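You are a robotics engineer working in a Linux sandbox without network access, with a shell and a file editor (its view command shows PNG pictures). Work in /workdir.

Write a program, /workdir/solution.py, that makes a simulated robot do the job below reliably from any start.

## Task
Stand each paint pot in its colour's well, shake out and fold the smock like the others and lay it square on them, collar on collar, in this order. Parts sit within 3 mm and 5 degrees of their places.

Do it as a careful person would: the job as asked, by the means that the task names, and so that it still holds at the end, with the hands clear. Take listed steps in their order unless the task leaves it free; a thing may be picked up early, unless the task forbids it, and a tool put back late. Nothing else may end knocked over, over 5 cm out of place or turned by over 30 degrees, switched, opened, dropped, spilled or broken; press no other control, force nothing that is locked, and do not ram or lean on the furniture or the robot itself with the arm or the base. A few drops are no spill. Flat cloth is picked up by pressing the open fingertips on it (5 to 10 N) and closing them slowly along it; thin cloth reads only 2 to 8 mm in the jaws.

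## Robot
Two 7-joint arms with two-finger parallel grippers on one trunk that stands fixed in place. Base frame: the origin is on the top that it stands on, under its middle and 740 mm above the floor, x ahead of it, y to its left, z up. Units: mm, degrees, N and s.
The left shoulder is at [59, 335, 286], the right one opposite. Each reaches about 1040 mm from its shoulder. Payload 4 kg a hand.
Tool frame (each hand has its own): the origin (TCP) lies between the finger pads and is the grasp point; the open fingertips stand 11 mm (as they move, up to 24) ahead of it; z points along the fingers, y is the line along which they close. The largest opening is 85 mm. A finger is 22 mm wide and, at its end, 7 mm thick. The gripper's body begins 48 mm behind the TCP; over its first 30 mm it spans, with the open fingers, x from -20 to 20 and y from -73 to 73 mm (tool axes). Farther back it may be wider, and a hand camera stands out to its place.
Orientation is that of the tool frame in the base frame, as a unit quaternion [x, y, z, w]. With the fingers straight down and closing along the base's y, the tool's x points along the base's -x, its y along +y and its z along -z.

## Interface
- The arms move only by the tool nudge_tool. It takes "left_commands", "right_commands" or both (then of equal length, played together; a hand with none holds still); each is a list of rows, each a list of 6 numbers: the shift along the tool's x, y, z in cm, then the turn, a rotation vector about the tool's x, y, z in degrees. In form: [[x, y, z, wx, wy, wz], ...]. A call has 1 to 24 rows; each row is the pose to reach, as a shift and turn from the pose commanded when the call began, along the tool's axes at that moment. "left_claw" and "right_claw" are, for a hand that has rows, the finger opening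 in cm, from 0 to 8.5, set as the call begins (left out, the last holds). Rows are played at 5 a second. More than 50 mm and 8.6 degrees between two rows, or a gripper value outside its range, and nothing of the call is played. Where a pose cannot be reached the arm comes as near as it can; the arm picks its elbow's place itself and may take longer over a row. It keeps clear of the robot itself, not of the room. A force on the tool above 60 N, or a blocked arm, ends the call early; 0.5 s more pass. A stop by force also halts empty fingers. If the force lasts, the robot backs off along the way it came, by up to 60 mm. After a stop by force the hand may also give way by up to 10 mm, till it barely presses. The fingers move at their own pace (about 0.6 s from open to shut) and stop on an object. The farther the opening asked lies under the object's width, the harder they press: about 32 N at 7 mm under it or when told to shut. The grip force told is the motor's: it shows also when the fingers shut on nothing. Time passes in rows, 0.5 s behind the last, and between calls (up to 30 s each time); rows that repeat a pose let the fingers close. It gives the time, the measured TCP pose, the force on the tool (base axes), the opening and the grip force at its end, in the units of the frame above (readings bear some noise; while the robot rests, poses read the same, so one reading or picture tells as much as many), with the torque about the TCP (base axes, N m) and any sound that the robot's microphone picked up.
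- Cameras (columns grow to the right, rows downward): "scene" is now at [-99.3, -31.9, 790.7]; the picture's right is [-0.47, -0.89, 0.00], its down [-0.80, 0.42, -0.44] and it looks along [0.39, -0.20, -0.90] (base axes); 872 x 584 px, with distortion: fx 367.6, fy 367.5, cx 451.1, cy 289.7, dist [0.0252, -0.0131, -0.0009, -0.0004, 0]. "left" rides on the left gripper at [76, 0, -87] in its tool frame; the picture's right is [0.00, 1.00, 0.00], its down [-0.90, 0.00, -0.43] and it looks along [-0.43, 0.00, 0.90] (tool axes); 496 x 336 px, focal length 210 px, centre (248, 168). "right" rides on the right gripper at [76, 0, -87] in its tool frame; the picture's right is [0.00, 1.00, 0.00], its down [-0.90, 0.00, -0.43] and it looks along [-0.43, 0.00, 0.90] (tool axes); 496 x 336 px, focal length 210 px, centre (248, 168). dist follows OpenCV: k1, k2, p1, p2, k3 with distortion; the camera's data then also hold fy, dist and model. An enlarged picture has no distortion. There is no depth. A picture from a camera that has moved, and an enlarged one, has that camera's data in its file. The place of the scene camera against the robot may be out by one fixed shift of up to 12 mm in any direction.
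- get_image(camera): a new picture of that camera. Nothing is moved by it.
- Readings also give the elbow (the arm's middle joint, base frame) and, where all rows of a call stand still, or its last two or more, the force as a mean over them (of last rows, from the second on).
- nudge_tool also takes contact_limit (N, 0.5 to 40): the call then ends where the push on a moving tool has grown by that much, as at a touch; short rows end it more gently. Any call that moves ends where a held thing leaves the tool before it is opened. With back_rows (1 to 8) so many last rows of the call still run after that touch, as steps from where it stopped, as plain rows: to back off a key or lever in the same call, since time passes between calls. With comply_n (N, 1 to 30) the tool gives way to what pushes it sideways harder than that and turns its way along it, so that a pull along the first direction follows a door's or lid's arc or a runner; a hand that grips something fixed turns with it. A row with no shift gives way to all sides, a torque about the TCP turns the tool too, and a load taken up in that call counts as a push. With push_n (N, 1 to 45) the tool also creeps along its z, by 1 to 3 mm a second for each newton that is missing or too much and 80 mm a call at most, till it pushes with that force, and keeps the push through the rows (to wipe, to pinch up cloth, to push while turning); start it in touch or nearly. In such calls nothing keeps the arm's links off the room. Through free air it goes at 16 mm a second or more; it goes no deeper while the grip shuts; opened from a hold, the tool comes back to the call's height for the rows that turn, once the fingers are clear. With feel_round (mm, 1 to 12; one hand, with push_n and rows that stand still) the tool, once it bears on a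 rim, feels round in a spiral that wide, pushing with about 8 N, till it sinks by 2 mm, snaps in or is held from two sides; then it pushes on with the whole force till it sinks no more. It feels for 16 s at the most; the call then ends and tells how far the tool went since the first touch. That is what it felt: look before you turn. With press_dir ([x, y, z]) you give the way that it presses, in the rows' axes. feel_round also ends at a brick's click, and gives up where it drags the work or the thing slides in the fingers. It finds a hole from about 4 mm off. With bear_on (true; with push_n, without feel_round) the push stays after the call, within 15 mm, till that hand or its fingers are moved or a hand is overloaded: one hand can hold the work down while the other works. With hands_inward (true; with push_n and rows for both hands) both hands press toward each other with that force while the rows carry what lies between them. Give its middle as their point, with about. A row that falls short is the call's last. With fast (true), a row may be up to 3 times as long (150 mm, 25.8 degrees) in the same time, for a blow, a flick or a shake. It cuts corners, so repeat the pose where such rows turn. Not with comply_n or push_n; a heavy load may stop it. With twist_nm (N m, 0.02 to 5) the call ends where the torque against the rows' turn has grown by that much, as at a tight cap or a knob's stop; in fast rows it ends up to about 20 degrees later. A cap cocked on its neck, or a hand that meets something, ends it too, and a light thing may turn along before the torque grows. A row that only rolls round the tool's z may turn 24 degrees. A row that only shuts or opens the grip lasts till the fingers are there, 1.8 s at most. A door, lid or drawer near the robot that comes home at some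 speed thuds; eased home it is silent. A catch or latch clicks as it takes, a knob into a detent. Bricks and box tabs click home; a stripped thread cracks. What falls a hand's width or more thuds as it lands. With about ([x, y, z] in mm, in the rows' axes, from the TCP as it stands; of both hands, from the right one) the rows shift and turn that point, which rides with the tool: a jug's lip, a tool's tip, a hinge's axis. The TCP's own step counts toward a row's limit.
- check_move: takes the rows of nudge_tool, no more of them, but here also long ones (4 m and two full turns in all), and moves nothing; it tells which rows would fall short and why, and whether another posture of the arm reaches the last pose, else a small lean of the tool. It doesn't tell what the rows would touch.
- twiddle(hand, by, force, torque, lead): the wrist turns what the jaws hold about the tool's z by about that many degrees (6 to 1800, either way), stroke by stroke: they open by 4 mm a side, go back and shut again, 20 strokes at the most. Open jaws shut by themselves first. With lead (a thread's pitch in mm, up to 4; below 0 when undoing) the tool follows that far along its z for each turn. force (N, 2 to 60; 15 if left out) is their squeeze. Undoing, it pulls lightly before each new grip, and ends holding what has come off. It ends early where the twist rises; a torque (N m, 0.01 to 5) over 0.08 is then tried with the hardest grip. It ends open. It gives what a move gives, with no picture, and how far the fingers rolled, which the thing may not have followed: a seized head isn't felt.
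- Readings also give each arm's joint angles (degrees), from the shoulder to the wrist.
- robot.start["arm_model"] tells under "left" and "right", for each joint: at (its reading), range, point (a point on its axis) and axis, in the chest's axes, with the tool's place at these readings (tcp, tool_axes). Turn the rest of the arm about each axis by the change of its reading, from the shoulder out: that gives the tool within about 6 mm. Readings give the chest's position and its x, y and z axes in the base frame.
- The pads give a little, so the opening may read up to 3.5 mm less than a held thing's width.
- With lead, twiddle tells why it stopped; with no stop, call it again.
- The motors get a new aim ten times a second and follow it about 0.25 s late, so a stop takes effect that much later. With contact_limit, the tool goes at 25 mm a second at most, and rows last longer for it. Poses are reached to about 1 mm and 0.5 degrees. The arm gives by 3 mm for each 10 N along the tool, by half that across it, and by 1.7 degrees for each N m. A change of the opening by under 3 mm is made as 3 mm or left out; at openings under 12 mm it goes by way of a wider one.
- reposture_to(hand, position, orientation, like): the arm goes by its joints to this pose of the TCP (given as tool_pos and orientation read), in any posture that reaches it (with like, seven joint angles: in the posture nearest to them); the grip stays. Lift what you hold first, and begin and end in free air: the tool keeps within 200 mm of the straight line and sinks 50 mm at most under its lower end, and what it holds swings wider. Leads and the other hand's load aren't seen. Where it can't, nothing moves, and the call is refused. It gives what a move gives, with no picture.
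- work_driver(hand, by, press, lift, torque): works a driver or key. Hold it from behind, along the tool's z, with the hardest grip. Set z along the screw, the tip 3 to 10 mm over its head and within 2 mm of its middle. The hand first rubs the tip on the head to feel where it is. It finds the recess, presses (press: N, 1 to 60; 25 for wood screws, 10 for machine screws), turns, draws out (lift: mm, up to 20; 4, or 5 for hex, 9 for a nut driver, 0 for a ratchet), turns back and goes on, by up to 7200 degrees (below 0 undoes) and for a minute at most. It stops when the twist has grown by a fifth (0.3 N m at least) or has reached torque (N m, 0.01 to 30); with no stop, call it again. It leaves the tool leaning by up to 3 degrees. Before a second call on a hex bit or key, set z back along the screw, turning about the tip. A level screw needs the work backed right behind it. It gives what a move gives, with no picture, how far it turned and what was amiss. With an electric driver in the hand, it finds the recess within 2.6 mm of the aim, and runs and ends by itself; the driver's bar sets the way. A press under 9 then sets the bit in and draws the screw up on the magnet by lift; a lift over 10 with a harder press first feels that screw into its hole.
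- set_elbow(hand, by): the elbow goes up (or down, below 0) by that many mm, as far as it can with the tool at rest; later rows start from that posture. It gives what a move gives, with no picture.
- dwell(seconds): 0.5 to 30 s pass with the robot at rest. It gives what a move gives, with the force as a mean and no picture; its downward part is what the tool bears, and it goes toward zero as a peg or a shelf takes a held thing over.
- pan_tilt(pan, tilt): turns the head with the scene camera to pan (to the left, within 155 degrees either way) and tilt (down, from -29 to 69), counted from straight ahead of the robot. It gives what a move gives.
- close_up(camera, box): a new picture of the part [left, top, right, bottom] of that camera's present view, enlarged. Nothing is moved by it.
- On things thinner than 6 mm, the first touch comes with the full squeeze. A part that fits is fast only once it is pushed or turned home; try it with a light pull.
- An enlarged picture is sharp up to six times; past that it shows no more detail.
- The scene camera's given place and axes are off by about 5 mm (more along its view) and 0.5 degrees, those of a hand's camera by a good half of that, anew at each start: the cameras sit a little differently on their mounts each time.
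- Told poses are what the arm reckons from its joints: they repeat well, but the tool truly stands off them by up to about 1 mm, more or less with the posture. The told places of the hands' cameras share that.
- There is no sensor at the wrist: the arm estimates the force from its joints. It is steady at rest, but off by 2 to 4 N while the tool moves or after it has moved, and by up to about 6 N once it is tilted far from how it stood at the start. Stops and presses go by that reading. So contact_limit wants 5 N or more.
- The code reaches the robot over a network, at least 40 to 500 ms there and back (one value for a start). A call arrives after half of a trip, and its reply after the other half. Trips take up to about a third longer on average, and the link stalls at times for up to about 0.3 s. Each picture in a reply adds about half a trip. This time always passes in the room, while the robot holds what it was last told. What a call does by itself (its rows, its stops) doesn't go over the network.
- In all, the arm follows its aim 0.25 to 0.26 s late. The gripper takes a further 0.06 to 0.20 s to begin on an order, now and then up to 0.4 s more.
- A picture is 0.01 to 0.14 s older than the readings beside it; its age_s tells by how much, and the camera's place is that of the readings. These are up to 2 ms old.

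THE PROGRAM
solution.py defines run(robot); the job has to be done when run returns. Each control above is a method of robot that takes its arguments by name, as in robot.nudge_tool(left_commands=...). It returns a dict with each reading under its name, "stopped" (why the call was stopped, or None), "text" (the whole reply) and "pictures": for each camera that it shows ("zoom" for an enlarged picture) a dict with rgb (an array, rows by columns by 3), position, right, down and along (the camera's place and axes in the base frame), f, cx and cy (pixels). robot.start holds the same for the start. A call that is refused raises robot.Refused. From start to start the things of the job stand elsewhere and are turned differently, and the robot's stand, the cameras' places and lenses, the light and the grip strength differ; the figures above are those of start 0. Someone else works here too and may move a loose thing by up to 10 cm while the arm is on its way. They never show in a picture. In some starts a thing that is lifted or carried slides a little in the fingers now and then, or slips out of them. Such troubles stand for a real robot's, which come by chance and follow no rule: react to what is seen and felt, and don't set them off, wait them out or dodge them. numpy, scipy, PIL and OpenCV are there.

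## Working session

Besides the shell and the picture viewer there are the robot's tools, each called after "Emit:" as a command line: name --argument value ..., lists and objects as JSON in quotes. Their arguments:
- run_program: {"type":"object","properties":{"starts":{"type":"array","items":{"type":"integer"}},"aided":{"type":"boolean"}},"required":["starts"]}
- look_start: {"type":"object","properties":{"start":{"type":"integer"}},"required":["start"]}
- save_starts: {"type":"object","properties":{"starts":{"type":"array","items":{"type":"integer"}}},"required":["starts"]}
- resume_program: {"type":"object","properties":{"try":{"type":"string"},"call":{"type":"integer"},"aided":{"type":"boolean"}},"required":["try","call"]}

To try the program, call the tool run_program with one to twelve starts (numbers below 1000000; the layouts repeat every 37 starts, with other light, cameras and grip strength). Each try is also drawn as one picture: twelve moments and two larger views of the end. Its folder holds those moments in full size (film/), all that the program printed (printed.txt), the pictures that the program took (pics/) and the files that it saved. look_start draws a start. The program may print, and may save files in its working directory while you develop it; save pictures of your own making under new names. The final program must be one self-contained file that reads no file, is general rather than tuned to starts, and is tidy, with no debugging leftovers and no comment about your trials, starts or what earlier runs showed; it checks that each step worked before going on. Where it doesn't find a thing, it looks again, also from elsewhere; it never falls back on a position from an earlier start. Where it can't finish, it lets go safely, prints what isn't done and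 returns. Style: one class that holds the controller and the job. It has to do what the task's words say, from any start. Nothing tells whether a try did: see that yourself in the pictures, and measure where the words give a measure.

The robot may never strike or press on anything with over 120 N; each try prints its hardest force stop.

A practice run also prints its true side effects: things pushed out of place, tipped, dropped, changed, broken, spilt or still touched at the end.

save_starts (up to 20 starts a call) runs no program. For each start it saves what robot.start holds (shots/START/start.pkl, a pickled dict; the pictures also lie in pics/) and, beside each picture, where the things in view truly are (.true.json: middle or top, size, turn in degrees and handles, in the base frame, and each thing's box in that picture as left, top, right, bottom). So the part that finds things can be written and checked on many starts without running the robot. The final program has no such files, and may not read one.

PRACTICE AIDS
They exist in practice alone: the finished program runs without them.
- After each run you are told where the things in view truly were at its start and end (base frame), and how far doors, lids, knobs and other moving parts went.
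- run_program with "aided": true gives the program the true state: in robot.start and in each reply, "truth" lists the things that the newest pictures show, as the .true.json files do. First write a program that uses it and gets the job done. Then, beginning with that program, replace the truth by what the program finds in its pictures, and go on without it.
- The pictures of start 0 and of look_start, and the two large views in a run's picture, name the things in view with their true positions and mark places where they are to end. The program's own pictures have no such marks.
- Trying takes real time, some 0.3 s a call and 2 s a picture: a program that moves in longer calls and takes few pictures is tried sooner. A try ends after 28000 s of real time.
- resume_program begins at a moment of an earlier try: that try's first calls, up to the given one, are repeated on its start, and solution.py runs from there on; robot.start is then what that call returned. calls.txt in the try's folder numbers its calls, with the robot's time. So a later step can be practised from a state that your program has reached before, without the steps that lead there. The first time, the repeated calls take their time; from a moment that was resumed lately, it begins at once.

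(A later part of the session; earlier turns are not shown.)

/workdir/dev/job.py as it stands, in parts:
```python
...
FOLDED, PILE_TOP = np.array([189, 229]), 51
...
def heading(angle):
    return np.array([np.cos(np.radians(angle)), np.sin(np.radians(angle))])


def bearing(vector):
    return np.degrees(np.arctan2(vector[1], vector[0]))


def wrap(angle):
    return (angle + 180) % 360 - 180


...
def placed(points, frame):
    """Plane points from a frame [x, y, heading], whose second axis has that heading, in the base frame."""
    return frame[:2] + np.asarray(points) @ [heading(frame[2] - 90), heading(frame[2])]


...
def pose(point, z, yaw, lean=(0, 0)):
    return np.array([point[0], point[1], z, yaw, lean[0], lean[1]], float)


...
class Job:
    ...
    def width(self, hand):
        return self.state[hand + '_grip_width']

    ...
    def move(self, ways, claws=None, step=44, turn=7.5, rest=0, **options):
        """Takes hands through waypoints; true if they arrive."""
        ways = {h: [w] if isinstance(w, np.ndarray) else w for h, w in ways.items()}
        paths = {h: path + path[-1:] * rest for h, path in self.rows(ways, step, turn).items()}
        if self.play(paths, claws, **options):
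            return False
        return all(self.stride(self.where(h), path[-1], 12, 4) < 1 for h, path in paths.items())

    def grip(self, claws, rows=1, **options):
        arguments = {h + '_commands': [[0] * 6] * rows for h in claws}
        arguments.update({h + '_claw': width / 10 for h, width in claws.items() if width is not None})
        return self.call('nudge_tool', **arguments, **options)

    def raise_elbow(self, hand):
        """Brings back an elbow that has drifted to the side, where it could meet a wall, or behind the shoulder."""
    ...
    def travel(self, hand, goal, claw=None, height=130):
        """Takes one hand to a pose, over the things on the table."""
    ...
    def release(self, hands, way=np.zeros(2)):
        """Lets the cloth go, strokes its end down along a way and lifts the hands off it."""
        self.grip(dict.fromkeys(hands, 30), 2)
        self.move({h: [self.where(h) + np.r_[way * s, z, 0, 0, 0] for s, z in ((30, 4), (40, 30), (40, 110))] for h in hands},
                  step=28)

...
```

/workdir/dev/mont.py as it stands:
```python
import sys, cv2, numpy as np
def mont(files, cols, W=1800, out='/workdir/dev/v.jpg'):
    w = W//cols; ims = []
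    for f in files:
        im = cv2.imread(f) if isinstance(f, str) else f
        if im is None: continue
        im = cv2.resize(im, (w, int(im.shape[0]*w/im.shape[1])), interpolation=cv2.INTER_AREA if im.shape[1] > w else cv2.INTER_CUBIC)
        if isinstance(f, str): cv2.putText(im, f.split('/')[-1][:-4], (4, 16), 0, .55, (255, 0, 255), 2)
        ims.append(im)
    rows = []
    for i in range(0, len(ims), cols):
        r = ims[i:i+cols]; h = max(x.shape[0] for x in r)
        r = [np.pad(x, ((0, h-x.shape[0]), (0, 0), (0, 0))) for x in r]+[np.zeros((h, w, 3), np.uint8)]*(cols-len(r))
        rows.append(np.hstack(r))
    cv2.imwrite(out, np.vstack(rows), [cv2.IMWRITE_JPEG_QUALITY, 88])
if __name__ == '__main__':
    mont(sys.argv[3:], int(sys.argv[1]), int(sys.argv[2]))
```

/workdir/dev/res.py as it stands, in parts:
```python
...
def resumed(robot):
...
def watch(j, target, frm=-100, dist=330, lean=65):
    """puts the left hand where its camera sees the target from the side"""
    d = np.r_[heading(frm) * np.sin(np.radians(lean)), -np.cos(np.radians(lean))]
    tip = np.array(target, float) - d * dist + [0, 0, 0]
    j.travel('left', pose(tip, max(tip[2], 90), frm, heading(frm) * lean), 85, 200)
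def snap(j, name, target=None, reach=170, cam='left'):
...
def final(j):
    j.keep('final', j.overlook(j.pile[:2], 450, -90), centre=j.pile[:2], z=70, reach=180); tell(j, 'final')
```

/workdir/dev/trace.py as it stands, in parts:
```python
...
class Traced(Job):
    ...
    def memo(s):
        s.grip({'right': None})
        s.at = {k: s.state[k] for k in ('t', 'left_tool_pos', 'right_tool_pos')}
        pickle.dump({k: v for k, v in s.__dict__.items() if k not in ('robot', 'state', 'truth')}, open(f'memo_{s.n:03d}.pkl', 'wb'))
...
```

```bash
cd /workdir; cat src/c_pots.py
```

```text
    # ---------------------------------------------------------------- finding pots and wells

    def find_wells(self, picture):
        """The rough middle of each coloured well that the picture shows in the beech holder."""
        points = grid((300, 0), 500, 2)
        tones = sample(picture, lifted(points, HOLDER_TOP))
        beech = (coloured(tones, 'beech') & self.on_table(points, 20)).astype(np.float32)
        near = cv2.filter2D(beech, -1, disc(45) / disc(45).sum())
        holder = norm(points - points.reshape(-1, 2)[near.argmax()]) < 130
        inner = np.pad(disc(12), 4).astype(np.float32)
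        outer = disc(16) - np.pad(disc(13), 3).astype(np.float32)
        surround = cv2.filter2D(beech, -1, outer / outer.sum())
        wells = {}
        for colour in COLOURS:
            mask = tidy(coloured(tones, colour), 2, 1).astype(np.float32)
            score = (cv2.filter2D(mask, -1, inner / inner.sum() - outer / outer.sum()) + surround / 2) * holder
            if score.max() > 0.8:
                wells[colour] = points.reshape(-1, 2)[score.argmax()]
        return wells

    def find_pots(self, picture):
        """The rough middle of each pot that the picture shows outside its well."""
        middle = np.mean(list(self.wells.values()), 0)
        points = grid(middle, 600, 2.5)
        tones = sample(picture, lifted(points, 28))
        free = self.on_table(points, -45)
        for well in self.wells.values():
            free &= norm(points - well) > RING_RADIUS + 7
        pots = {}
        for colour in set(COLOURS) - self.seated:
            found = [points[b] for b in blobs(tidy(coloured(tones, colour) & free, 5, 3))]
            found = [p.mean(0) for p in found if 100 < len(p) < 620 and norm(p - p.mean(0)).max() < 52]
            found = [p for p in found if norm(p - [-30, 0]) > 115]
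            if found:
                pots[colour] = min(found, key=lambda p: norm(p - self.pots.get(colour, middle)))
        return pots

    def survey(self):
        """Finds the table and the wells with the head camera, turning it if need be; true if found."""
        for view in (None, (0, 60), (-30, 55), (25, 55)):
            if view:
                self.call('pan_tilt', pan=view[0], tilt=view[1])
            picture = self.look('scene')
            if self.find_table(picture):
                self.wells = self.find_wells(picture)
                if len(self.wells) == len(COLOURS):
                    return True
        return False

    def holder(self):
        return np.mean(list(self.wells.values()), 0)

    def ring(self, picture, colour):
        """The middle of a well's ring in a close view, or None."""
        centre, clearness = fit_circle(picture, np.r_[self.wells[colour], HOLDER_TOP], 8, [HOLE_RADIUS, RING_RADIUS])
        inside = coloured(sample(picture, lifted(grid(centre, 16, 2), HOLDER_TOP)), colour)
        self.note('ring', colour, centre, round(clearness, 2), inside.mean().round(2))
        return centre[:2] if clearness > 0.4 and inside.mean() > 0.25 else None

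    def calibrate(self, hand):
        """Finds how a hand's camera sits on its mount, and the wells, from three views of the holder."""
        rough = self.holder()
        outward = bearing(rough - self.shoulder[hand][:2])
        sightings = []
        for turn, height in ((-75, 280), (0, 400), (75, 280), (0, 250)):
            self.travel(hand, self.view_pose(hand, np.r_[self.holder(), HOLDER_TOP], height, outward + turn), 85)
            picture = self.look(hand)
            self.wells.update(self.find_wells(picture))
            picture = self.enlarge(hand, picture, np.r_[self.holder(), HOLDER_TOP], 100)
            rings = {colour: self.ring(picture, colour) for colour in COLOURS}
            sightings += [(picture, COLOURS.index(colour), project(picture, np.r_[centre, HOLDER_TOP]))
                          for colour, centre in rings.items() if centre is not None]

        def misfit(unknown):
            wells = lifted(unknown[6:].reshape(-1, 2), HOLDER_TOP)
            off = [(project(self.corrected(picture, unknown[:6]), wells[index]) - pixel) / picture['f'] * 260
                   for picture, index, pixel in sightings]
            return np.concatenate(off + [unknown[:3] / 30, unknown[3:6] / 3])

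        if len(sightings) < 10 or len({index for _, index, _ in sightings}) < len(COLOURS):
            return False
        fit = least_squares(misfit, np.r_[np.zeros(6), np.ravel([self.wells[c] for c in COLOURS])],
                            loss='cauchy', f_scale=0.5)
        self.wells = dict(zip(COLOURS, fit.x[6:].reshape(-1, 2)))
        if not self.mount_error:
            self.scene_shift = np.r_[self.holder() - rough, 0]
            self.far += self.scene_shift[:2] @ self.forward
        self.mount_error[hand] = fit.x[:6]
        self.note('calibrate', hand, len(sightings), fit.x, np.abs(fit.fun[:-6]).max(), self.scene_shift)
        return True

    def hover(self, hand, point, yaw=None, carrying=False):
        """Brings a hand's camera straight over a point, facing a way that keeps the point in view."""
        outward = bearing(point - self.shoulder[hand][:2])
        yaws = [outward + turn for turn in (0, 50, -50, 90, -90, 130, -130)]
        if yaw is not None:
            yaws.insert(0, yaw)
        poses = [self.camera_pose(hand, point, 215, angle, 5) for angle in yaws]
        poses = [p for p in poses if p[4:] @ heading(p[3]) > 0 and norm(p[:2]) > 125] or poses
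        self.travel(hand, min(poses, key=lambda p: max(norm(p[4:]), 12)), None if carrying else 85, CARRY_HEIGHT)
        return self.look(hand)

    def measure_pot(self, hand, colour):
        """A pot's middle and, if it lies, the heading of its lid; None if it isn't where it was seen."""
        guess = self.pots[colour]
        for _ in range(4):
            picture = self.hover(hand, guess)
            points = grid(guess, 150, 1.5)
            mask = coloured(sample(picture, lifted(points, 35)), colour) & self.on_table(points, -45)
            mask &= norm(points - self.wells[colour]) > RING_RADIUS + 4
            found = [points[b] for b in blobs(tidy(tidy(mask, 1, 3), 7, 5))]
            found = [p.mean(0) for p in found if 200 < len(p) < 2200]
            guess = min(found, key=lambda p: norm(p - guess), default=guess)
            if norm(guess - picture['position'][:2]) < 13:
                zoom = self.enlarge(hand, picture, np.r_[guess, 35], 45)
                lid, roundness = fit_circle(zoom, np.r_[guess, POT_HEIGHT + 5], 8 if found else 18, [LID_RADIUS], True)
                barrel, straightness = fit_lying_pot(zoom, guess)
                self.note('pot', colour, lid, round(roundness, 2), barrel, round(straightness, 2))
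                if max(roundness, straightness) < 0.5:
                    return None
                around = sample(zoom, lifted(grid(guess, 32, 4), 0))
                on_wood = coloured(around, 'wood').sum() > coloured(around, 'table').sum() and self.on_table(guess, 40)
                if roundness < straightness:
                    return np.r_[barrel[:2], LID_RADIUS + BOARD_TOP * on_wood], barrel[3]
                foot = min((0, BOARD_TOP, HOLDER_TOP)[int(on_wood):], key=lambda z: abs(z + POT_HEIGHT - lid[2]))
                return np.r_[lid[:2], foot + POT_HEIGHT / 2], None
        return None

    # ---------------------------------------------------------------- moving pots

    def room(self, p, opening, colour):
        """How far the hand at a pose stays from the mast and from all pots but one."""
        half = opening / 2
        hand = [[x, side * y, z] for side in (-1, 1) for x, y, z in (
            (-11, half + 3, -1), (11, half + 3, -1), (0, half + 14, -9), (-11, half + 14, -9), (11, half + 14, -9),
            (0, half + 22, -35), (0, 60, -72), (95, 20, -99), (60, 20, -99), (-55, 20, -106), (80, 45, -150))]
        points = p[:3] + hand @ axes(p).T
        others = [self.wells[c] if c in self.seated else self.pots.get(c) for c in COLOURS if c != colour]
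        gaps = [np.maximum(norm(points[:, :2] - other) - LID_RADIUS, points[:, 2] - 58).min()
                for other in others if other is not None]
        return min(gaps + [norm(points[:, :2]).min() - 75])

    def best_pose(self, hand, colour, point, pitch, yaws, opening):
        """Of the poses with the pads on a point, the one with most room and least twist, and its cost."""
        best = (np.inf, None)
        for yaw in yaws:
            p = pose(point, point[2], yaw, heading(yaw) * pitch)
            p[:3] += PAD_TO_TIP * axes(p)[:, 2]
            roll = abs(self.posture(hand, p)[3])
            if roll < 150 and self.in_reach(hand, p) and self.in_reach(hand, p + [0, 0, 70, 0, 0, 0]):
                cost = roll / 30 + 3 * max(0, 9 - self.room(p, opening, colour))
                cost += sum(60 for h, q in self.blocked if h == hand and self.stride(p, q, 30, 22) < 1)
                best = min(best, (cost, p), key=lambda option: option[0])
        return best

    def free_spots(self, colour):
        """Bare places on the table, with room to turn a pot, that both arms reach."""
        spots = grid(self.holder(), 420, 35).reshape(-1, 2)
        beside = abs((spots - self.holder()) @ self.leftward)
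        good = self.on_table(spots, 110) & (beside > 210) & (beside < 360) & (norm(spots) > 270)
        good &= (spots - self.holder()) @ self.forward > -60
        for other in set(self.pots) - self.seated - {colour}:
            good &= norm(spots - self.pots[other]) > 160
        return sorted(spots[good], key=lambda spot: norm(spot - [330, 0]))[:4]

    @staticmethod
    def righting_grip(middle, lid):
        """Pad point, pitch and yaws of the slanted grip from which a lying pot can be turned upright."""
        return np.r_[middle[:2] + 12 * heading(lid), LID_RADIUS + 3], -35, [lid]

    def routes(self, hand, colour, middle, lid):
        """Ways to bring a pot nearer to its well: cost, pick and place pose, width, and whether it is the well."""
        around = np.arange(0, 360, 15)
        spots = self.free_spots(colour)
        pitches = (0, 10, -10, 20, -20, 30)
        legs = []
        if lid is None:
            for pitch in pitches:
                pick = (middle + [0, 0, PAD_HEIGHT - POT_HEIGHT / 2], pitch, around, 38)
                legs.append((0, pick, (np.r_[self.wells[colour], WELL_FLOOR + PAD_HEIGHT], pitch, around), True))
                legs += [(40, pick, (np.r_[spot, PAD_HEIGHT], pitch, around), False) for spot in spots[:1]]
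        else:
            for spot in spots[:2]:
                fit = np.array([self.best_pose(hand, colour, *self.righting_grip(spot, a), 48)[0] < 9 for a in around])
                headings = around[fit & np.roll(fit, 1) & np.roll(fit, -1)]
                for pitch, turn in itertools.product(pitches, (0, 90, 180, 270)):
                    height = LID_RADIUS + 5 + abs(pitch) / 6
                    width = POT_HEIGHT if turn % 180 else 37
                    pick = (middle + [0, 0, height - LID_RADIUS], pitch, [lid + turn], width)
                    legs.append((width, pick, (np.r_[spot, height], pitch, headings + turn), False))
            if middle[2] < LID_RADIUS + 1 and norm(middle[:2] - self.holder()) > 190:
                pick = (*self.righting_grip(middle, lid), 38)
                legs += [(0, pick, (np.r_[spot, POT_HEIGHT / 2 + 12], 55, around), False) for spot in spots]
        for cost, (pads, pitch, yaws, width), place, home in legs:
            first = self.best_pose(hand, colour, pads, pitch, yaws, width + 10)
            second = self.best_pose(hand, colour, *place, width + 8)
            yield cost + abs(pitch) / 3 + first[0] + second[0], first[1], second[1], width, home

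    def take_pot(self, hand, pick, width):
        """Grips a pot and lifts it; true if it is in the fingers."""
        back = -axes(pick)[:, 2]
        above = pick + np.r_[back * 45, 0, 0, 0]
        if not (self.travel(hand, above, width + 12, CARRY_HEIGHT) and self.move({hand: pick}, step=12)):
            self.blocked.append((hand, pick))
            return False
        self.grip({hand: width - 9}, 2)
        return (abs(self.width(hand) - width) < 5
                and self.move({hand: pose(pick, CARRY_HEIGHT, pick[3], pick[4:])}, step=25)
                and abs(self.width(hand) - width) < 5)

    def holds_pot(self, hand):
        return self.width(hand) > 32

    def lower(self, hand, place, gap):
        """Lowers a held pot, slowly over the last gap, till it bears; gives how far above the place that is."""
        above = place + [0, 0, gap, 0, 0, 0]
        if self.travel(hand, above + [0, 0, 15, 0, 0, 0], height=CARRY_HEIGHT) and self.move({hand: above}, step=8, rest=1):
            self.move({hand: place - [0, 0, 6, 0, 0, 0]}, step=3, contact_limit=6)
        elif self.holds_pot(hand):
            self.blocked.append((hand, place))
        return self.where(hand)[2] - place[2]

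    def let_go(self, hand, opening):
        """Opens the fingers a little and draws them back along their own axis."""
        here = self.where(hand)
        self.grip({hand: opening}, 2)
        clear = here - np.r_[axes(here)[:, 2] * 40, 0, 0, 0]
        self.move({hand: [clear, pose(clear, max(clear[2], CARRY_HEIGHT), clear[3], clear[4:])]}, step=30)

    def aim_pot(self, hand, colour, place, slack):
        """The place pose set right by a look at the well and at the held pot; None if the pot has slid."""
        picture = self.hover(hand, self.wells[colour], place[3], True)
        if not self.holds_pot(hand):
            return None
        self.wells[colour] = self.find_wells(picture).get(colour, self.wells[colour])
        centre = self.ring(self.enlarge(hand, picture, np.r_[self.wells[colour], HOLDER_TOP], 35), colour)
        if centre is None:
            return None
        self.wells[colour] = centre
        here = self.where(hand)
        upright = axes(place) @ axes(here).T
        frame = upright.T @ Rotation.from_euler('z', place[3], degrees=True).as_matrix()
        foot = here[:3] - PAD_TO_TIP * axes(here)[:, 2] - PAD_HEIGHT * frame[:, 2]
        shift, clearness = fit_held_pot(self.enlarge(hand, picture, foot + [0, 0, 25], 35), foot, frame)
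        self.note('held', colour, shift, round(clearness, 2))
        if clearness > 0.45:
            if norm(shift) > slack:
                return None
            foot = foot + frame[:, ::2] @ shift
        return np.r_[np.r_[centre, WELL_FLOOR] - upright @ (foot - here[:3]), place[3:]]

    def seat_pot(self, hand, colour, place, slack):
        """Lowers the held pot into its well, feeling for it if it meets the rim; true once it is in."""
        goal = self.aim_pot(hand, colour, place, slack)
        if goal is None:
            return False
        depth = HOLDER_TOP - WELL_FLOOR
        if self.lower(hand, goal, depth + 4) > depth - 2.5 and self.holds_pot(hand):
            self.note('rim', colour, self.where(hand) - goal)
            self.grip({hand: None}, 2, push_n=7, feel_round=3, press_dir=(-axes(goal)[2]).tolist())
        self.note('seat', colour, self.where(hand) - goal)
        self.wells[colour] = self.wells[colour] + (self.where(hand) - goal)[:2]
        return self.holds_pot(hand) and self.where(hand)[2] - goal[2] < depth - 2.5

    def put_aside(self, hand, colour, pick, tip_over):
        """Sets the held pot down on a free spot, upright or else so slanted that it comes to lie."""
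        pitch = pick[4:] @ heading(pick[3])
        height, pitch = (33, max(pitch, 0) + 62) if tip_over else (PAD_HEIGHT, pitch)
        options = [self.best_pose(hand, colour, np.r_[spot, height], pitch, np.arange(0, 360, 15), 50)
                   for spot in self.free_spots(colour)]
        cost, place = min(options, key=lambda option: option[0], default=(np.inf, None))
        self.lower(hand, pick if cost == np.inf else place, 20)

    def stands_in_well(self, hand, colour):
        """Looks from a slant, which tells a pot in the well from an empty well or one on its rim."""
        top, yaw = np.r_[self.wells[colour], WELL_FLOOR + POT_HEIGHT], self.where(hand)[3]
        self.travel(hand, self.camera_pose(hand, top[:2] + 70 * heading(yaw), 240, yaw), height=CARRY_HEIGHT)
        lid, roundness = fit_circle(self.enlarge(hand, self.look(hand), top, 40), top, 4, [LID_RADIUS], True)
        self.note('seated', colour, lid - top, round(roundness, 2))
        return roundness > 0.4 and norm(lid[:2] - top[:2]) < 6 and abs(lid[2] - top[2]) < 6

    def look_for_pots(self):
        """Parks both hands and looks for the pots, with the head and then from above with the hands."""
        for hand in HANDS:
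            self.park(hand)
        self.pots = self.find_pots(self.look('scene'))
        for hand, ahead, aside in (('left', 120, 200), ('right', 120, -200), ('right', -60, -60)):
            if len(self.pots) + len(self.seated) < len(COLOURS):
                point = self.holder() + self.spot(ahead, aside)
                self.travel(hand, self.view_pose(hand, np.r_[point, 0], 520, bearing(self.forward)), 85)
                self.pots = {**self.find_pots(self.look(hand)), **self.pots}
                self.park(hand)

    def advance_pot(self, colour, earlier_moves):
        """Takes a pot one move nearer to its well; false if it has to be looked for again."""
        def cheapest(hand, middle, lid):
            route = min(self.routes(hand, colour, middle, lid), key=lambda r: r[0], default=(np.inf,))
            return (route[0] + 4 * (hand != self.last_hand), hand) + route[1:]

        hand = min(cheapest(h, np.r_[self.pots[colour], 27], None) for h in HANDS)[1]
        for _ in HANDS:
            self.park(OTHER[hand])
            found = self.measure_pot(hand, colour)
            if not found:
                return False
            self.last_hand, self.pots[colour] = hand, found[0][:2]
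            cost, hand, *route = min(cheapest(h, *found) for h in HANDS)
            if hand == self.last_hand:
                break
        self.note('route', colour, cost, hand, route)
        if cost == np.inf or hand != self.last_hand:
            return False
        pick, place, width, home = route
        if not self.take_pot(hand, pick, width):
            if self.holds_pot(hand):
                self.lower(hand, pick, 5)
            self.let_go(hand, width + 12)
            return False
        if found[1] is None:
            self.lid_width = max(self.lid_width, self.width(hand))
        upside_down = found[1] is None and self.width(hand) < self.lid_width - 1.6
        if home and not upside_down and self.seat_pot(hand, colour, place, 4 + earlier_moves):
            self.let_go(hand, 46)
            if self.stands_in_well(hand, colour):
                self.seated.add(colour)
                del self.pots[colour]
            return colour in self.seated
        if self.holds_pot(hand) and (home or upside_down):
            self.put_aside(hand, colour, pick, upside_down)
        elif self.holds_pot(hand):
            self.lower(hand, place, 14)
        arrived, here = self.holds_pot(hand), self.where(hand)
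        self.pots[colour] = (here[:3] - PAD_TO_TIP * axes(here)[:, 2])[:2]
        self.let_go(hand, width + 14)
        return arrived

    def stand_pots(self):
        """Stands every pot in its well; true if all are there."""
        for hand in HANDS:
            self.park(OTHER[hand])
            if not (self.calibrate(hand) or self.calibrate(hand)):
                return False
        self.look_for_pots()
        moves = dict.fromkeys(COLOURS, 0)
        while waiting := [c for c in self.pots if moves[c] < 10]:
            colour = min(waiting, key=lambda c: (not 0 < moves[c] < 5, norm(self.pots[c] - self.holder())))
            if not self.advance_pot(colour, moves[colour]):
                self.look_for_pots()
            moves[colour] += 1
        return len(self.seated) == len(COLOURS)
```

```bash
cd /workdir; for f in dev/c3.py dev/res.py dev/trace.py dev/x2.py dev/build.py dev/show.py dev/last.py src/z_note.py; do echo "#### $f"; cat $f; done; ls runs | tail -20
```

```text
#### dev/c3.py
def tell(j, what):
    t = [t for t in j.truth or [] if 'own_corners' in t]
    log('TRUTH', what, t)
def finish(j, cells, frame, crease, side):
    if not j.pinch_both(j.side_grips(frame, side, cells)): return print('far pinch failed')
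    j.fold_over(HANDS, (crease[0] - FOLDED[0] - 8, crease[1]))
    cells = j.find_smock()[0]; tell(j, 'strip'); j.memo()
    frame, size = boxed(cells, frame[2]); log('NOTE strip', frame, size)
    if not j.fold_hem(frame, size[1]): return print('hem failed')
    cells = j.find_smock()[0]; tell(j, 'pack')
    frame, size = boxed(cells, frame[2]); log('NOTE pack', frame, size); j.memo()
    print('stack', j.stack(frame), size)
    j.keep('final', j.overlook(j.pile[:2], 450, -90), centre=j.pile[:2], z=70, reach=180); tell(j, 'final')
def loop(j, rounds=0):
    for _ in range(7):
        cells, outline, front = j.find_smock(); tell(j, 'look'); j.memo()
        frame, crease, misfit = fit_smock(outline, long_sides(cells))
        log('NOTE fit', frame, np.array(crease), misfit, front, len(cells) * 9 / 100)
        side = min((1, -1), key=lambda s: mirrored(placed([[160 * s, 0], [190 * s, 338]], frame), *crease)[1].max())
        if misfit > 8 or len(cells) * 9 < 60000:
            rounds = 0
            if j.take_ends(cells): j.lay_open()
            else: j.release(HANDS)
        elif rounds >= 2 and not front:
            return finish(j, cells, frame, crease, side)
        else:
            grips = j.side_grips(frame, side, cells)
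            if j.pinch_both(grips): rounds = (rounds + 1) * j.lay_side(frame, grips)
            else: j.release(HANDS)
def run(robot):
    j = Traced(robot)
    j.survey()
    for h in HANDS: j.unwind(h)
    print('pots', j.stand_pots())
    j.find_pile(); log('NOTE pile', j.pile, j.bench())
    j.smock = j.pile[:2] - 300 * j.forward
    loop(j)
#### dev/res.py
import glob
def resumed(robot):
    j = Traced(robot)
    best = (1e9, None)
    for f in glob.glob('/workdir/runs/*/memo_*.pkl'):
        if int(f.split('/')[3][:3]) < 29: continue
        near = [g for g in glob.glob(f.rsplit('/', 1)[0] + '/[0-9]*.pkl') if abs(int(g.rsplit('/', 1)[1][:3]) - int(f[-7:-4])) <= 1]
        m = pickle.load(open(f, 'rb'))
        s = m.get('at') or (pickle.load(open(near[-1], 'rb'))['state'] if near else None)
        if s is None: continue
        d = sum(norm(np.subtract(s[h + '_tool_pos'], robot.start[h + '_tool_pos'])) for h in HANDS) + abs(s['t'] - robot.start['t'])
        best = min(best, (d, f))
    j.recall(best[1]); log('MEMO', best)
    return j
def watch(j, target, frm=-100, dist=330, lean=65):
    """puts the left hand where its camera sees the target from the side"""
    d = np.r_[heading(frm) * np.sin(np.radians(lean)), -np.cos(np.radians(lean))]
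    tip = np.array(target, float) - d * dist + [0, 0, 0]
    j.travel('left', pose(tip, max(tip[2], 90), frm, heading(frm) * lean), 85, 200)
def snap(j, name, target=None, reach=170, cam='left'):
    p = j.call('get_image', camera=cam)['pictures'][cam]
    if target is not None:
        c = project(p, np.array(target, float)); r = reach * p['f'] / norm(np.array(target) - p['position'])
        h, w = p['rgb'].shape[:2]
        box = [max(0, c[0] - r * 1.3), max(0, c[1] - r * .9), min(w, c[0] + r * 1.3), min(h, c[1] + r * .9)]
        if box[2] - box[0] > 20 and box[3] - box[1] > 20:
            p = j.call('close_up', camera=cam, box=[int(x) for x in box])['pictures']['zoom']
    p['rgb'] = cv2.resize(p['rgb'], (496, int(496 * p['rgb'].shape[0] / p['rgb'].shape[1])))
    j.keep(name, p, raw=True)
def tell(j, what):
    t = [t for t in j.truth or [] if 'smock' in t['name']]
    log('TRUTH', what, t)
def final(j):
    j.keep('final', j.overlook(j.pile[:2], 450, -90), centre=j.pile[:2], z=70, reach=180); tell(j, 'final')
#### dev/trace.py
import time, pickle, os
np.set_printoptions(precision=1, suppress=True, linewidth=220)
def log(*a, **k):
    with open('log.txt', 'a') as f: print(*a, file=f)
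class Traced(Job):
    n = 0; truth = None; quiet = False; t0 = time.time()
    def __init__(s, robot):
        if 'arm_model' not in robot.start:
            robot.start['arm_model'] = pickle.load(open('/workdir/shots/1/start.pkl', 'rb'))['arm_model']
        s.truth = robot.start.get('truth')
        super().__init__(robot)
    def call(s, control, **k):
        t = time.time()
        try: o = super().call(control, **k)
        except s.robot.Refused as e:
            log(f'[-] {control} REFUSED {e}', flush=True); raise
        s.n += 1
        if o.get('truth'): s.truth = o['truth']
        msg = f'[{s.n}] {control} {k.get("camera", "")} real={time.time()-t:.1f}/{time.time()-s.t0:.0f}'
        if 'left_tool_pos' in o:
            msg += f' t={o["t"]} {o["stopped"] or ""} ' + ' '.join(f'{a}={v}' for a, v in k.items() if 'commands' not in a and a not in ('position', 'orientation', 'like'))
            for h in HANDS:
                if h+'_commands' in k or k.get('hand') == h:
                    msg += f'\n      {h[0].upper()} n={len(k.get(h+"_commands", []))} {s.where(h)} w={o[h+"_grip_width"]} F={o[h+"_wrist_force"]} q={[round(x) for x in o[h+"_joint angles"]]}'
            extra = [l for l in o['text'].split('\n') if l.split(':')[0] not in o and l != o['stopped']]
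            if extra: msg += '\n      ' + ' | '.join(extra)
        elif control == 'check_move': msg += ' ' + o['text']
        log(msg)
        return o
    def move(s, ways, *a, **k):
        ok = super().move(ways, *a, **k)
        if not ok: log('   SHORT', {h: (w if isinstance(w, np.ndarray) else w[-1]) for h, w in ways.items()}, flush=True)
        return ok
    def note(s, *things): log('NOTE', *things)
    def keep(s, name, picture, **more):
        p = {k: v for k, v in picture.items() if k != 'tones'}
        p.update(more, truth=s.truth, table=dict(s.table_colour), state={k: v for k, v in s.state.items() if k != 'pictures'})
        pickle.dump(p, open(f'{s.n:03d}_{name}.pkl', 'wb'))
    def memo(s):
        s.grip({'right': None})
        s.at = {k: s.state[k] for k in ('t', 'left_tool_pos', 'right_tool_pos')}
        pickle.dump({k: v for k, v in s.__dict__.items() if k not in ('robot', 'state', 'truth')}, open(f'memo_{s.n:03d}.pkl', 'wb'))
    def recall(s, path):
        s.__dict__.update(pickle.load(open(path, 'rb')))
#### dev/x2.py
def run(robot):
    j = resumed(robot)
    frame = np.array([321.4, -322.3, 268.3]); inward = heading(frame[2])
    lat = {'left': 76, 'right': -76}
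    sgn = np.sign((placed([1, 0], frame) - frame[:2]) @ j.forward)
    j.raise_elbow('right')
    sc = {h: [pose(placed([sgn * lat[h], s], frame), z, 0, 35 * inward) for s, z in ((-16, 150), (-16, 70), (2, 17.5), (30, 15.8))] for h in HANDS}
    j.move({h: sc[h][:2] for h in HANDS}, dict.fromkeys(HANDS, 55))
    j.move({h: sc[h][2:] for h in HANDS}, step=15)
    j.grip(dict.fromkeys(HANDS, 0), 3); print('w', j.width('left'), j.width('right'))
    def pair(c, z, a, lean=0, half=80):
        "c: middle; a: heading of travel"
        return {h: pose(np.array(c) + s * half * heading(a + 90), z, a + 90 if h == 'right' else min(a + 90, 70), lean * heading(a)) for h, s in zip(HANDS, (1, -1))}
    j.follow([pair(placed([0, 55], frame), 90, -91, 30, 77), pair(placed([0, 110], frame), 180, -91, 15), pair(placed([0, 130], frame), 250, -91, 5)], step=30, rest=3)
    snap(j, 'hang', np.r_[placed([0, 130], frame), 130], 190, 'scene')
    j.follow([pair((320, -380), 250, -60), pair((310, -300), 250, -30), pair((300, -230), 250, 0)], step=30, rest=5)
    snap(j, 'hang2', [300, -230, 130], 190, 'scene')
    j.follow([pair((280, -230), 205, 0), pair((330, -230), 175, 0), pair((400, -230), 120, 0, -15), pair((455, -230), 60, 0, -30), pair((480, -230), 22, 0, -35)], step=20)
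    snap(j, 'lay', [380, -230, 30], 190, 'scene')
    j.release(HANDS, heading(0))
    j.smock = np.array([390, -230])
    j.find_smock(); tell(j, 'final')
    watch(j, [390, -230, 20], -95, 330, 65); j.park('right')
    snap(j, 'side', [390, -230, 20], 150)
#### dev/build.py
import sys, glob
src=''.join(open(f).read() for f in sorted(glob.glob('/workdir/src/*.py')))
open('/workdir/dev/job.py','w').write(src)
if len(sys.argv)>1:
    if sys.argv[1]=='final': open('/workdir/solution.py','w').write(src)
    else: open('/workdir/solution.py','w').write(src+'\n'+open('/workdir/dev/trace.py').read()+open('/workdir/dev/res.py').read()+'\n'+open(sys.argv[1]).read())
#### dev/show.py
"""montage of a run's kept pictures: ortho views for hand pictures, crops for scene pictures"""
from t_fit import *
ims=[]
for pat in sys.argv[3:]:
  for f in sorted(glob.glob('/workdir/runs/'+pat+'.pkl')):
    if 'memo' in f: continue
    j,p=load(f)
    name=f.split('runs/')[1][:-4].replace('_start','/')
    sm=[t for t in p['truth'] or [] if 'own_corners' in t]
    if p['rgb'].shape[1]==872:
        hands=np.mean([p['state'][h+'_tool_pos'] for h in HANDS],0) if 'one' not in f else np.array(p['state']['right_tool_pos'])
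        c=project(p,hands-[0,0,40]).astype(int); x=np.clip(c[0]-140,0,872-280); y=np.clip(c[1]-140,0,584-280)
        im=cv2.resize(p['rgb'][y:y+280,x:x+280,::-1],(550,550),interpolation=cv2.INTER_CUBIC)
    elif p.get('raw'):
        im=np.pad(p['rgb'][...,::-1],((80,80),(0,0),(0,0))).copy()
    else:
        z=p.get('z',8)
        c=p.get('centre')
        if c is None:
            points,known,patches=j.cloth_patches(p,8) if 'pile' not in f else (None,None,None)
            c=points[patches[0]].mean(0) if patches else j.pile[:2]
        reach=p.get('reach',280)
        im,px=view(j,p,np.array(c),reach,z,reach/275)
        for t in sm:
            for a in px(np.array(t['own_corners'])[:,:2]): cv2.circle(im,tuple(a),4,(0,255,0),1)
        for a in px(np.array(p.get('marks',np.zeros((0,2))))): cv2.circle(im,tuple(a),3,(0,0,255),-1)
        for k in range(0,2*reach,100): cv2.line(im,(int(k*275/reach),544),(int(k*275/reach),550),(255,0,0),2)
    if sm: name+=f" z{sm[0]['top_z']:.0f}"
    cv2.putText(im,name,(4,22),0,.7,(255,0,255),2); ims.append(im)
mont(ims,int(sys.argv[1]),int(sys.argv[2]))
#### dev/last.py
"""python last.py RUN starts n : the last n top views (smock/final) of each start"""
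import sys,glob,subprocess
run,starts,n=sys.argv[1],sys.argv[2].split(','),int(sys.argv[3])
kinds=sys.argv[5].split(',') if len(sys.argv)>5 else ['smock','final']
pats=[]
for s in starts:
    fs=[f for f in sorted(glob.glob(f'/workdir/runs/{run}_start{s}/[0-9]*.pkl')) if any(f.endswith('_'+k+'.pkl') for k in kinds)][-n:]
    fs=fs[:1]*(n-len(fs))+fs
    pats+=[f[14:-4] for f in fs]
subprocess.run(['python','show.py',str(n),sys.argv[4] if len(sys.argv)>4 else '1800']+pats,cwd='/workdir/dev')
#### src/z_note.py

    def note(self, *things):
        pass
027_start8
028_start1
028_start20
028_start22
028_start34
028_start6
028_start9
029_start20
029_start22
029_start6
029_start9
030_start20
031_start1
031_start20
031_start22
031_start34
031_start6
031_start9
032_start1
033_start1
```

View /workdir/start0/pics/000_scene.png

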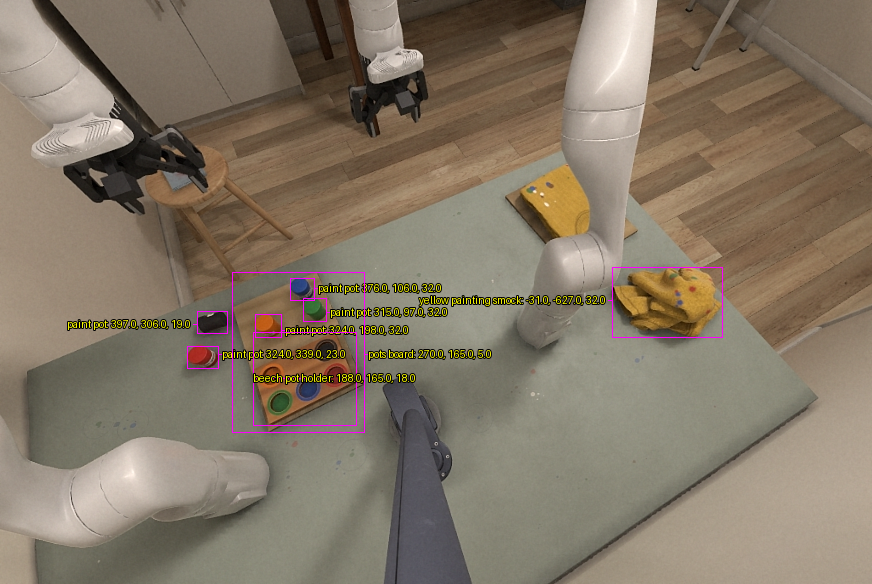

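```bash
cd /workdir; cat dev/t_fit.py | head -50; cp runs/031_start1/memo_227.pkl runs/033_start1/; cp runs/031_start1/memo_227.pkl /tmp/; ls runs/033_start1 runs/031_start1 | head -80
cat > dev/x3.py <<'EOF'
def run(robot):
    j = resumed(robot)
    fold = np.array([321.4, -322.3, 268.3])
    frame = np.r_[placed([0, 216], fold), fold[2] - 180]; inward = heading(frame[2])
    j.raise_elbow('right')
    yaw = frame[2] - 90
    sc = [pose(placed([0, s], frame), z, yaw, 30 * inward) for s, z in ((-12, 110), (6, 16.5), (42, 15))]
    j.travel('right', sc[0], 55)
    j.move({'right': sc[1:]}, step=15)
    j.grip({'right': 0}, 3); print('w', j.width('right'))
    watch(j, [330, -480, 120], -80, 380, 70)
    j.move({'right': [pose(placed([0, 65], frame), 90, yaw, 30 * inward), pose(placed([0, 120], frame), 170, yaw, 15 * inward), pose(placed([0, 150], frame), 270, yaw)]}, step=30, rest=4)
    snap(j, 'hang', np.r_[placed([0, 150], frame), 160], 190)
    out = -heading(j.pile[2]); a = bearing(out); yaw += wrap(a + 180 - frame[2]) if 0 else 90
    j.move({'right': [pose(j.pile[:2] + 60 * out + [0, 120], 300, yaw - 45), pose(j.pile[:2] + 118 * out, 300, a + 90)]}, step=30, rest=6)
    snap(j, 'hang2', np.r_[j.pile[:2] + 118 * out, 180], 190)
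    j.move({'right': [pose(j.pile[:2] + s * out, PILE_TOP + z, a + 90, lean * out) for s, z, lean in ((112, 165, 0), (40, 150, 0), (-30, 100, 15))]}, step=20)
    snap(j, 'lay1', np.r_[j.pile[:2], 100], 190)
    j.move({'right': [pose(j.pile[:2] + s * out, PILE_TOP + z, a + 90, lean * out) for s, z, lean in ((-65, 55, 30), (-78, 22, 35))]}, step=20)
    snap(j, 'lay2', np.r_[j.pile[:2], 80], 190)
    j.release(['right'], -out)
    snap(j, 'lay3', np.r_[j.pile[:2], 80], 190)
    final(j); j.memo()
EOF
python dev/build.py dev/x3.py
```

```text
import sys,glob,pickle,time
sys.path.insert(0,'/workdir/dev')
from job import *
from mont import mont
np.set_printoptions(precision=0,suppress=True,linewidth=200)
def load(f):
    p=pickle.load(open(f,'rb'))
    run=f.rsplit('/',1)[0]
    memos=sorted(glob.glob(run+'/memo_*.pkl'))
    j=Job.__new__(Job); j.__dict__.update(pickle.load(open(memos[-1],'rb'))); j.state=p['state']
    cam='right'
    t=cv2.GaussianBlur(p['rgb'].astype(np.float32),(0,0),.7)/p['table'][cam]
    if p['rgb'].shape[:2]==(336,496) and abs(p['f']-210)<15: t[int(CLEAR_ROWS*len(t)):]=np.nan
    p['tones']=t
    return j,p
def view(j,p,centre,reach=330,z=8,step=1.2):
    a=np.arange(reach,-reach,-step)
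    pts=centre+a[:,None,None]*j.forward+a[None,:,None]*j.leftward
    uv=project(p,lifted(pts,z)).astype(np.float32)
    im=cv2.remap(p['rgb'][...,::-1],uv[...,0],uv[...,1],cv2.INTER_CUBIC)
    px=lambda q:np.stack([(reach-(q-centre)@j.leftward)/step,(reach-(q-centre)@j.forward)/step],-1).round().astype(np.int32)
    return im,px
def dense(P,n=12):
    return np.vstack([np.linspace(a,b,n) for a,b in zip(P,np.roll(P,-1,0))])
FULL=np.vstack([HALF_OUTLINE,HALF_OUTLINE[::-1]*[-1,1]])
if __name__=='__main__':
    ims=[]
    for pat in sys.argv[3:]:
      for f in sorted(glob.glob('/workdir/runs/'+pat+'.pkl')):
        j,p=load(f)
        points,known,patches=j.cloth_patches(p,8); cloth=patches[0]
        t=time.time()
        o=outline_of(points,known,cloth)
        frame,crease,misfit=fit_smock(o,long_sides(points[cloth]))
        print(f[14:],frame,np.array(crease),round(misfit,1),round(time.time()-t,1),'area',cloth.sum()*9//100)
        im,px=view(j,p,points[cloth].mean(0))
        q=placed(dense(FULL),frame); m,past=mirrored(q,*crease); q=np.where(past[:,None]>0,m,q)
        for a in px(o): cv2.circle(im,tuple(a),1,(255,0,0),-1)
        for a in px(q): cv2.circle(im,tuple(a),2,(0,0,255),-1)
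        for t in p['truth'] or []:
            if 'own_corners' in t:
                for a in px(np.array(t['own_corners'])[:,:2]): cv2.circle(im,tuple(a),5,(0,255,0),2)
        cv2.putText(im,f.split('runs/')[1][:-4].replace('_start','/')+f' {misfit:.1f}',(4,22),0,.7,(255,0,255),2); ims.append(im)
    mont(ims,int(sys.argv[1]),int(sys.argv[2]))
runs/031_start1:
133_pile.pkl
135_smock.pkl
145_tail.pkl
155_hang.pkl
161_smock.pkl
171_hang.pkl
173_drag.pkl
175_land.pkl
182_smock.pkl
192_hang.pkl
194_drag.pkl
196_land.pkl
201_smock.pkl
207_over.pkl
212_smock.pkl
219_overone.pkl
226_smock.pkl
232_scoopone.pkl
237_carryone.pkl
239_layone.pkl
243_final.pkl
calls.txt
film
film.png
log.txt
memo_136.pkl
memo_162.pkl
memo_183.pkl
memo_202.pkl
memo_213.pkl
memo_227.pkl
pics
printed.txt
solution.py

runs/033_start1:
234_hang.pkl
237_hang2.pkl
240_lay.pkl
245_smock.pkl
250_side.pkl
calls.txt
film
film.png
log.txt
memo_227.pkl
pics
printed.txt
solution.py
```

Emit:
resume_program --try "031_start1" --call 227 --aided true

```text
start 1: the program ran to its end; ended at 453 s after 27 calls; force stops 0; side effects: none; picture: runs/034_start1/film.png
truly, at the start (base frame, mm): paint pot middle [446.0, 179.0, 23.0], turned -34.0 degrees; paint pot middle [496.0, -13.0, 32.0], turned -17.0 degrees; paint pot middle [415.0, -53.0, 32.0], turned 100.0 degrees; paint pot middle [506.0, 94.0, 32.0], turned -109.0 degrees; paint pot middle [385.0, 17.0, 32.0], turned -74.0 degrees; yellow painting smock middle [110.0, -748.0, 32.0], its own corners (two of the hem, then the upper outer ends) [[105.0, -827.0, 1.0], [105.0, -754.0, 1.0], [214.0, -711.0, 1.0], [27.0, -793.0, 1.0]], the middle of its top edge [142.0, -668.0, 5.0], 21% lying open; folded smock middle [384.0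, -702.0, 40.0], turned 95.0 degrees; pots board middle [370.0, 15.0, 5.0], turned 90.0 degrees; folded smock middle [371.0, -709.0, 19.0], turned 92.0 degrees; beech pot holder middle [288.0, 15.0, 18.0], turned 90.0 degrees; smock board middle [379.0, -707.0, 5.0], turned 93.0 degrees
truly, at the end (base frame, mm): paint pot middle [258.0, -44.0, 40.0], turned -34.0 degrees; paint pot middle [259.0, 15.0, 40.0], turned 13.0 degrees; paint pot middle [258.0, 73.0, 40.0], turned 100.0 degrees; paint pot middle [318.0, -43.0, 40.0], turned -109.0 degrees; paint pot middle [318.0, 73.0, 40.0], turned -59.0 degrees; yellow painting smock middle [409.0, -642.0, 48.0], its own corners (two of the hem, then the upper outer ends) [[423.0, -681.0, 88.0], [406.0, -713.0, 106.0], [447.0, -537.0, 4.0], [396.0, -560.0, 10.0]], the middle of its top edge [347.0, -539.0, 12.0], 29% lying open; folded smock middle [391.0, -719.0, 40.0], turned 100.0 degrees; folded smock middle [372.0, -712.0, 19.0], turned 93.0 degrees; smock board middle [379.0, -707.0, 5.0], turned 93.0 degrees
w 3.1
```

```bash
cd /workdir; tail -60 runs/034_start1/log.txt | cut -c1-220; cd dev; python show.py 3 1500 '034_start1/*'
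```

```text
MEMO (np.float64(0.46855577202828286), '/workdir/runs/031_start1/memo_227.pkl')
[228] reposture_to  real=1.8/2 t=406.0  hand=right
      R n=0 [ 473.7 -405.1  329.7  -10.4    0.1   -0.1] w=85.3 F=[-0.9, 1.4, 0.0] q=[-10, 15, 0, 81, 0, 84, 0]
[229] nudge_tool  real=1.4/4 t=408.5  right_claw=5.5
      R n=8 [ 314.  -549.8  110.2   -1.8    0.7   30.1] w=55.1 F=[-1.0, 0.1, -0.4] q=[-54, 36, 6, 101, -20, 71, 68]
[230] nudge_tool  real=3.7/8 t=411.2  
      R n=10 [ 315.7 -495.5   15.1   -1.5    1.    30. ] w=55.1 F=[-0.4, -0.6, -0.3] q=[-52, 43, 2, 113, -25, 51, 73]
[231] nudge_tool  real=9.8/17 t=413.5  right_claw=0.0
      R n=3 [ 315.8 -495.7   15.2   -1.5    1.    30. ] w=3.1 F=[-0.4, -0.4, -0.3] q=[-52, 43, 2, 113, -25, 51, 73]
[232] nudge_tool  real=21.9/39 t=417.6  left_claw=8.5
      L n=14 [ 266.8 -128.3  250.6  -78.5    9.1  -59.5] w=84.8 F=[0.1, 3.0, -0.2] q=[74, 14, 33, 141, -123, 47, 146]
[233] nudge_tool  real=17.1/56 t=421.3  
      R n=15 [ 319.5 -388.6  269.5   -1.5    0.    -0. ] w=3.1 F=[-0.4, 1.7, -1.1] q=[-20, -4, -7, 113, 0, 71, 12]
[234] get_image left real=1.3/58
[235] close_up left real=1.8/59
[236] nudge_tool  real=22.5/82 t=426.8  
      R n=21 [ 505.9 -700.7  300.    91.9   -0.1    0.2] w=2.9 F=[0.1, 1.3, -0.3] q=[-43, 40, -9, 46, 6, 95, 129]
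[237] get_image left real=1.7/84
[238] close_up left real=1.6/85
[239] nudge_tool  real=17.7/103 t=430.9  
      R n=14 [ 358.8 -705.5  151.3   91.6   15.    -0. ] w=2.9 F=[0.6, 0.9, -0.4] q=[-73, 27, -17, 102, -7, 45, 154]
[240] get_image left real=1.5/105
[241] close_up left real=1.8/106
[242] nudge_tool  real=11.2/118 t=433.5  
      R n=6 [ 311.  -706.2   73.3   92.3   34.9    1.4] w=2.9 F=[0.1, 0.7, -0.7] q=[-113, 47, -48, 116, -4, 22, 174]
[243] get_image left real=1.5/119
[244] close_up left real=1.8/121
[245] nudge_tool  real=5.6/127 t=435.5  right_claw=3.0
      R n=2 [ 310.7 -707.2   73.2   92.3   34.9    1.4] w=29.9 F=[-0.3, 0.9, -0.5] q=[-113, 47, -48, 116, -4, 22, 174]
[246] nudge_tool  real=6.6/133 t=437.5  
      R n=6 [ 270.2 -708.1  182.8   92.3   34.9    1.5] w=29.9 F=[0.3, 0.1, -0.7] q=[-132, 44, -73, 110, 13, 42, 154]
[247] get_image left real=0.6/134
[248] close_up left real=0.5/134
[249] nudge_tool  real=2.9/137 t=443.0  left_claw=8.5
      L n=14 [478.4 379.3 329.5   6.5   0.5  -0.2] w=84.8 F=[0.0, 1.1, 0.3] q=[27, 18, 48, 82, -13, 86, 14]
[250] set_elbow  real=1.4/139 t=444.7  hand=right by=250
      R n=0 [ 270.5 -707.9  182.6   92.3   34.9    1.4] w=29.9 F=[0.7, 0.0, -0.8] q=[-127, 36, -59, 110, -6, 41, 172]
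[251] nudge_tool  real=3.2/142 t=450.3  right_claw=8.5
      R n=24 [ 383.3 -672.3  327.5  -82.7    1.4   -4.6] w=85.3 F=[-1.1, 1.8, 0.1] q=[-56, 19, -16, 76, 8, 82, -43]
[252] nudge_tool  real=1.0/143 t=451.3  right_claw=8.5
      R n=1 [ 388.8 -670.6  332.8  -90.1   -0.1   -4.9] w=85.3 F=[-0.8, 0.6, 0.5] q=[-53, 20, -15, 74, 9, 84, -51]
[253] get_image right real=0.4/143
TRUTH final [{'name': 'yellow painting smock', 'centre': [409.0, -642.0, 48.0], 'corners': [[438.0, -762.0, 59.0], [446.0, -516.0, 15.0], [293.0, -551.0, 2.0], [302.0, -730.0, 75.0]], 'top_z': 113.0, 'own_corners': [[423
[254] nudge_tool  real=0.5/144 t=452.5  
      R n=1 [ 388.8 -670.2  333.2  -90.1   -0.    -5. ] w=85.3 F=[-1.0, 1.7, 0.7] q=[-53, 20, -15, 74, 9, 84, -51]
```

View /workdir/dev/v.jpg

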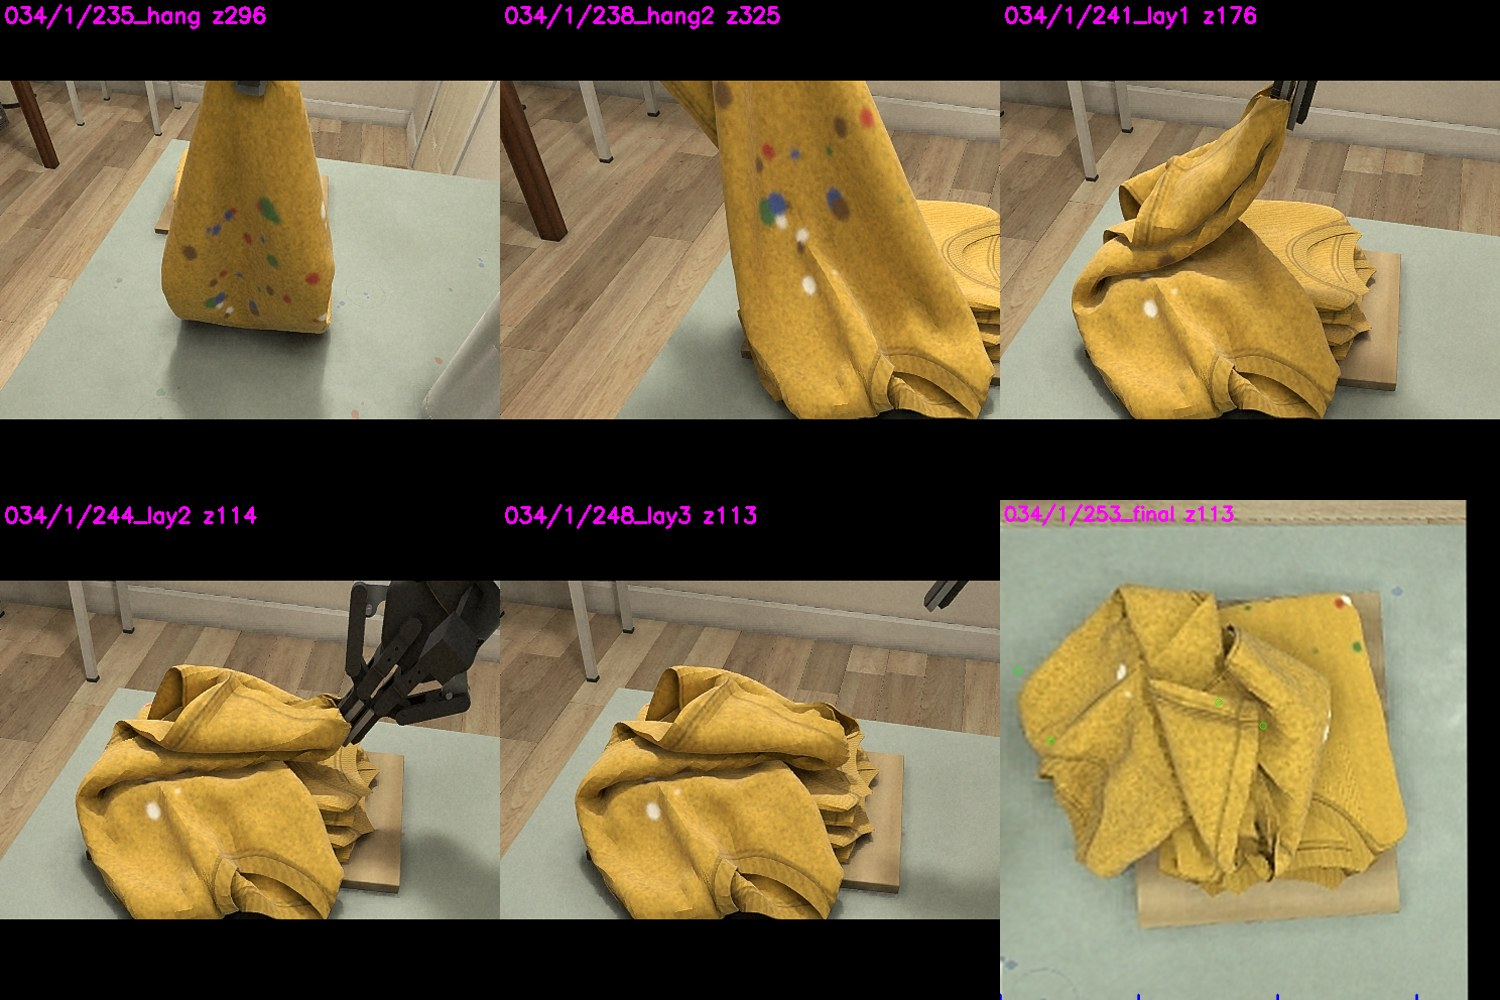

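```bash
cd /workdir/dev; python show.py 4 1800 '031_start1/201*' '031_start1/212*' '031_start1/226*' '033_start1/234*' '031_start22/2[01]*smock' '031_start34/2[012]*smock' | tail -3
```

```text
(no output)
```

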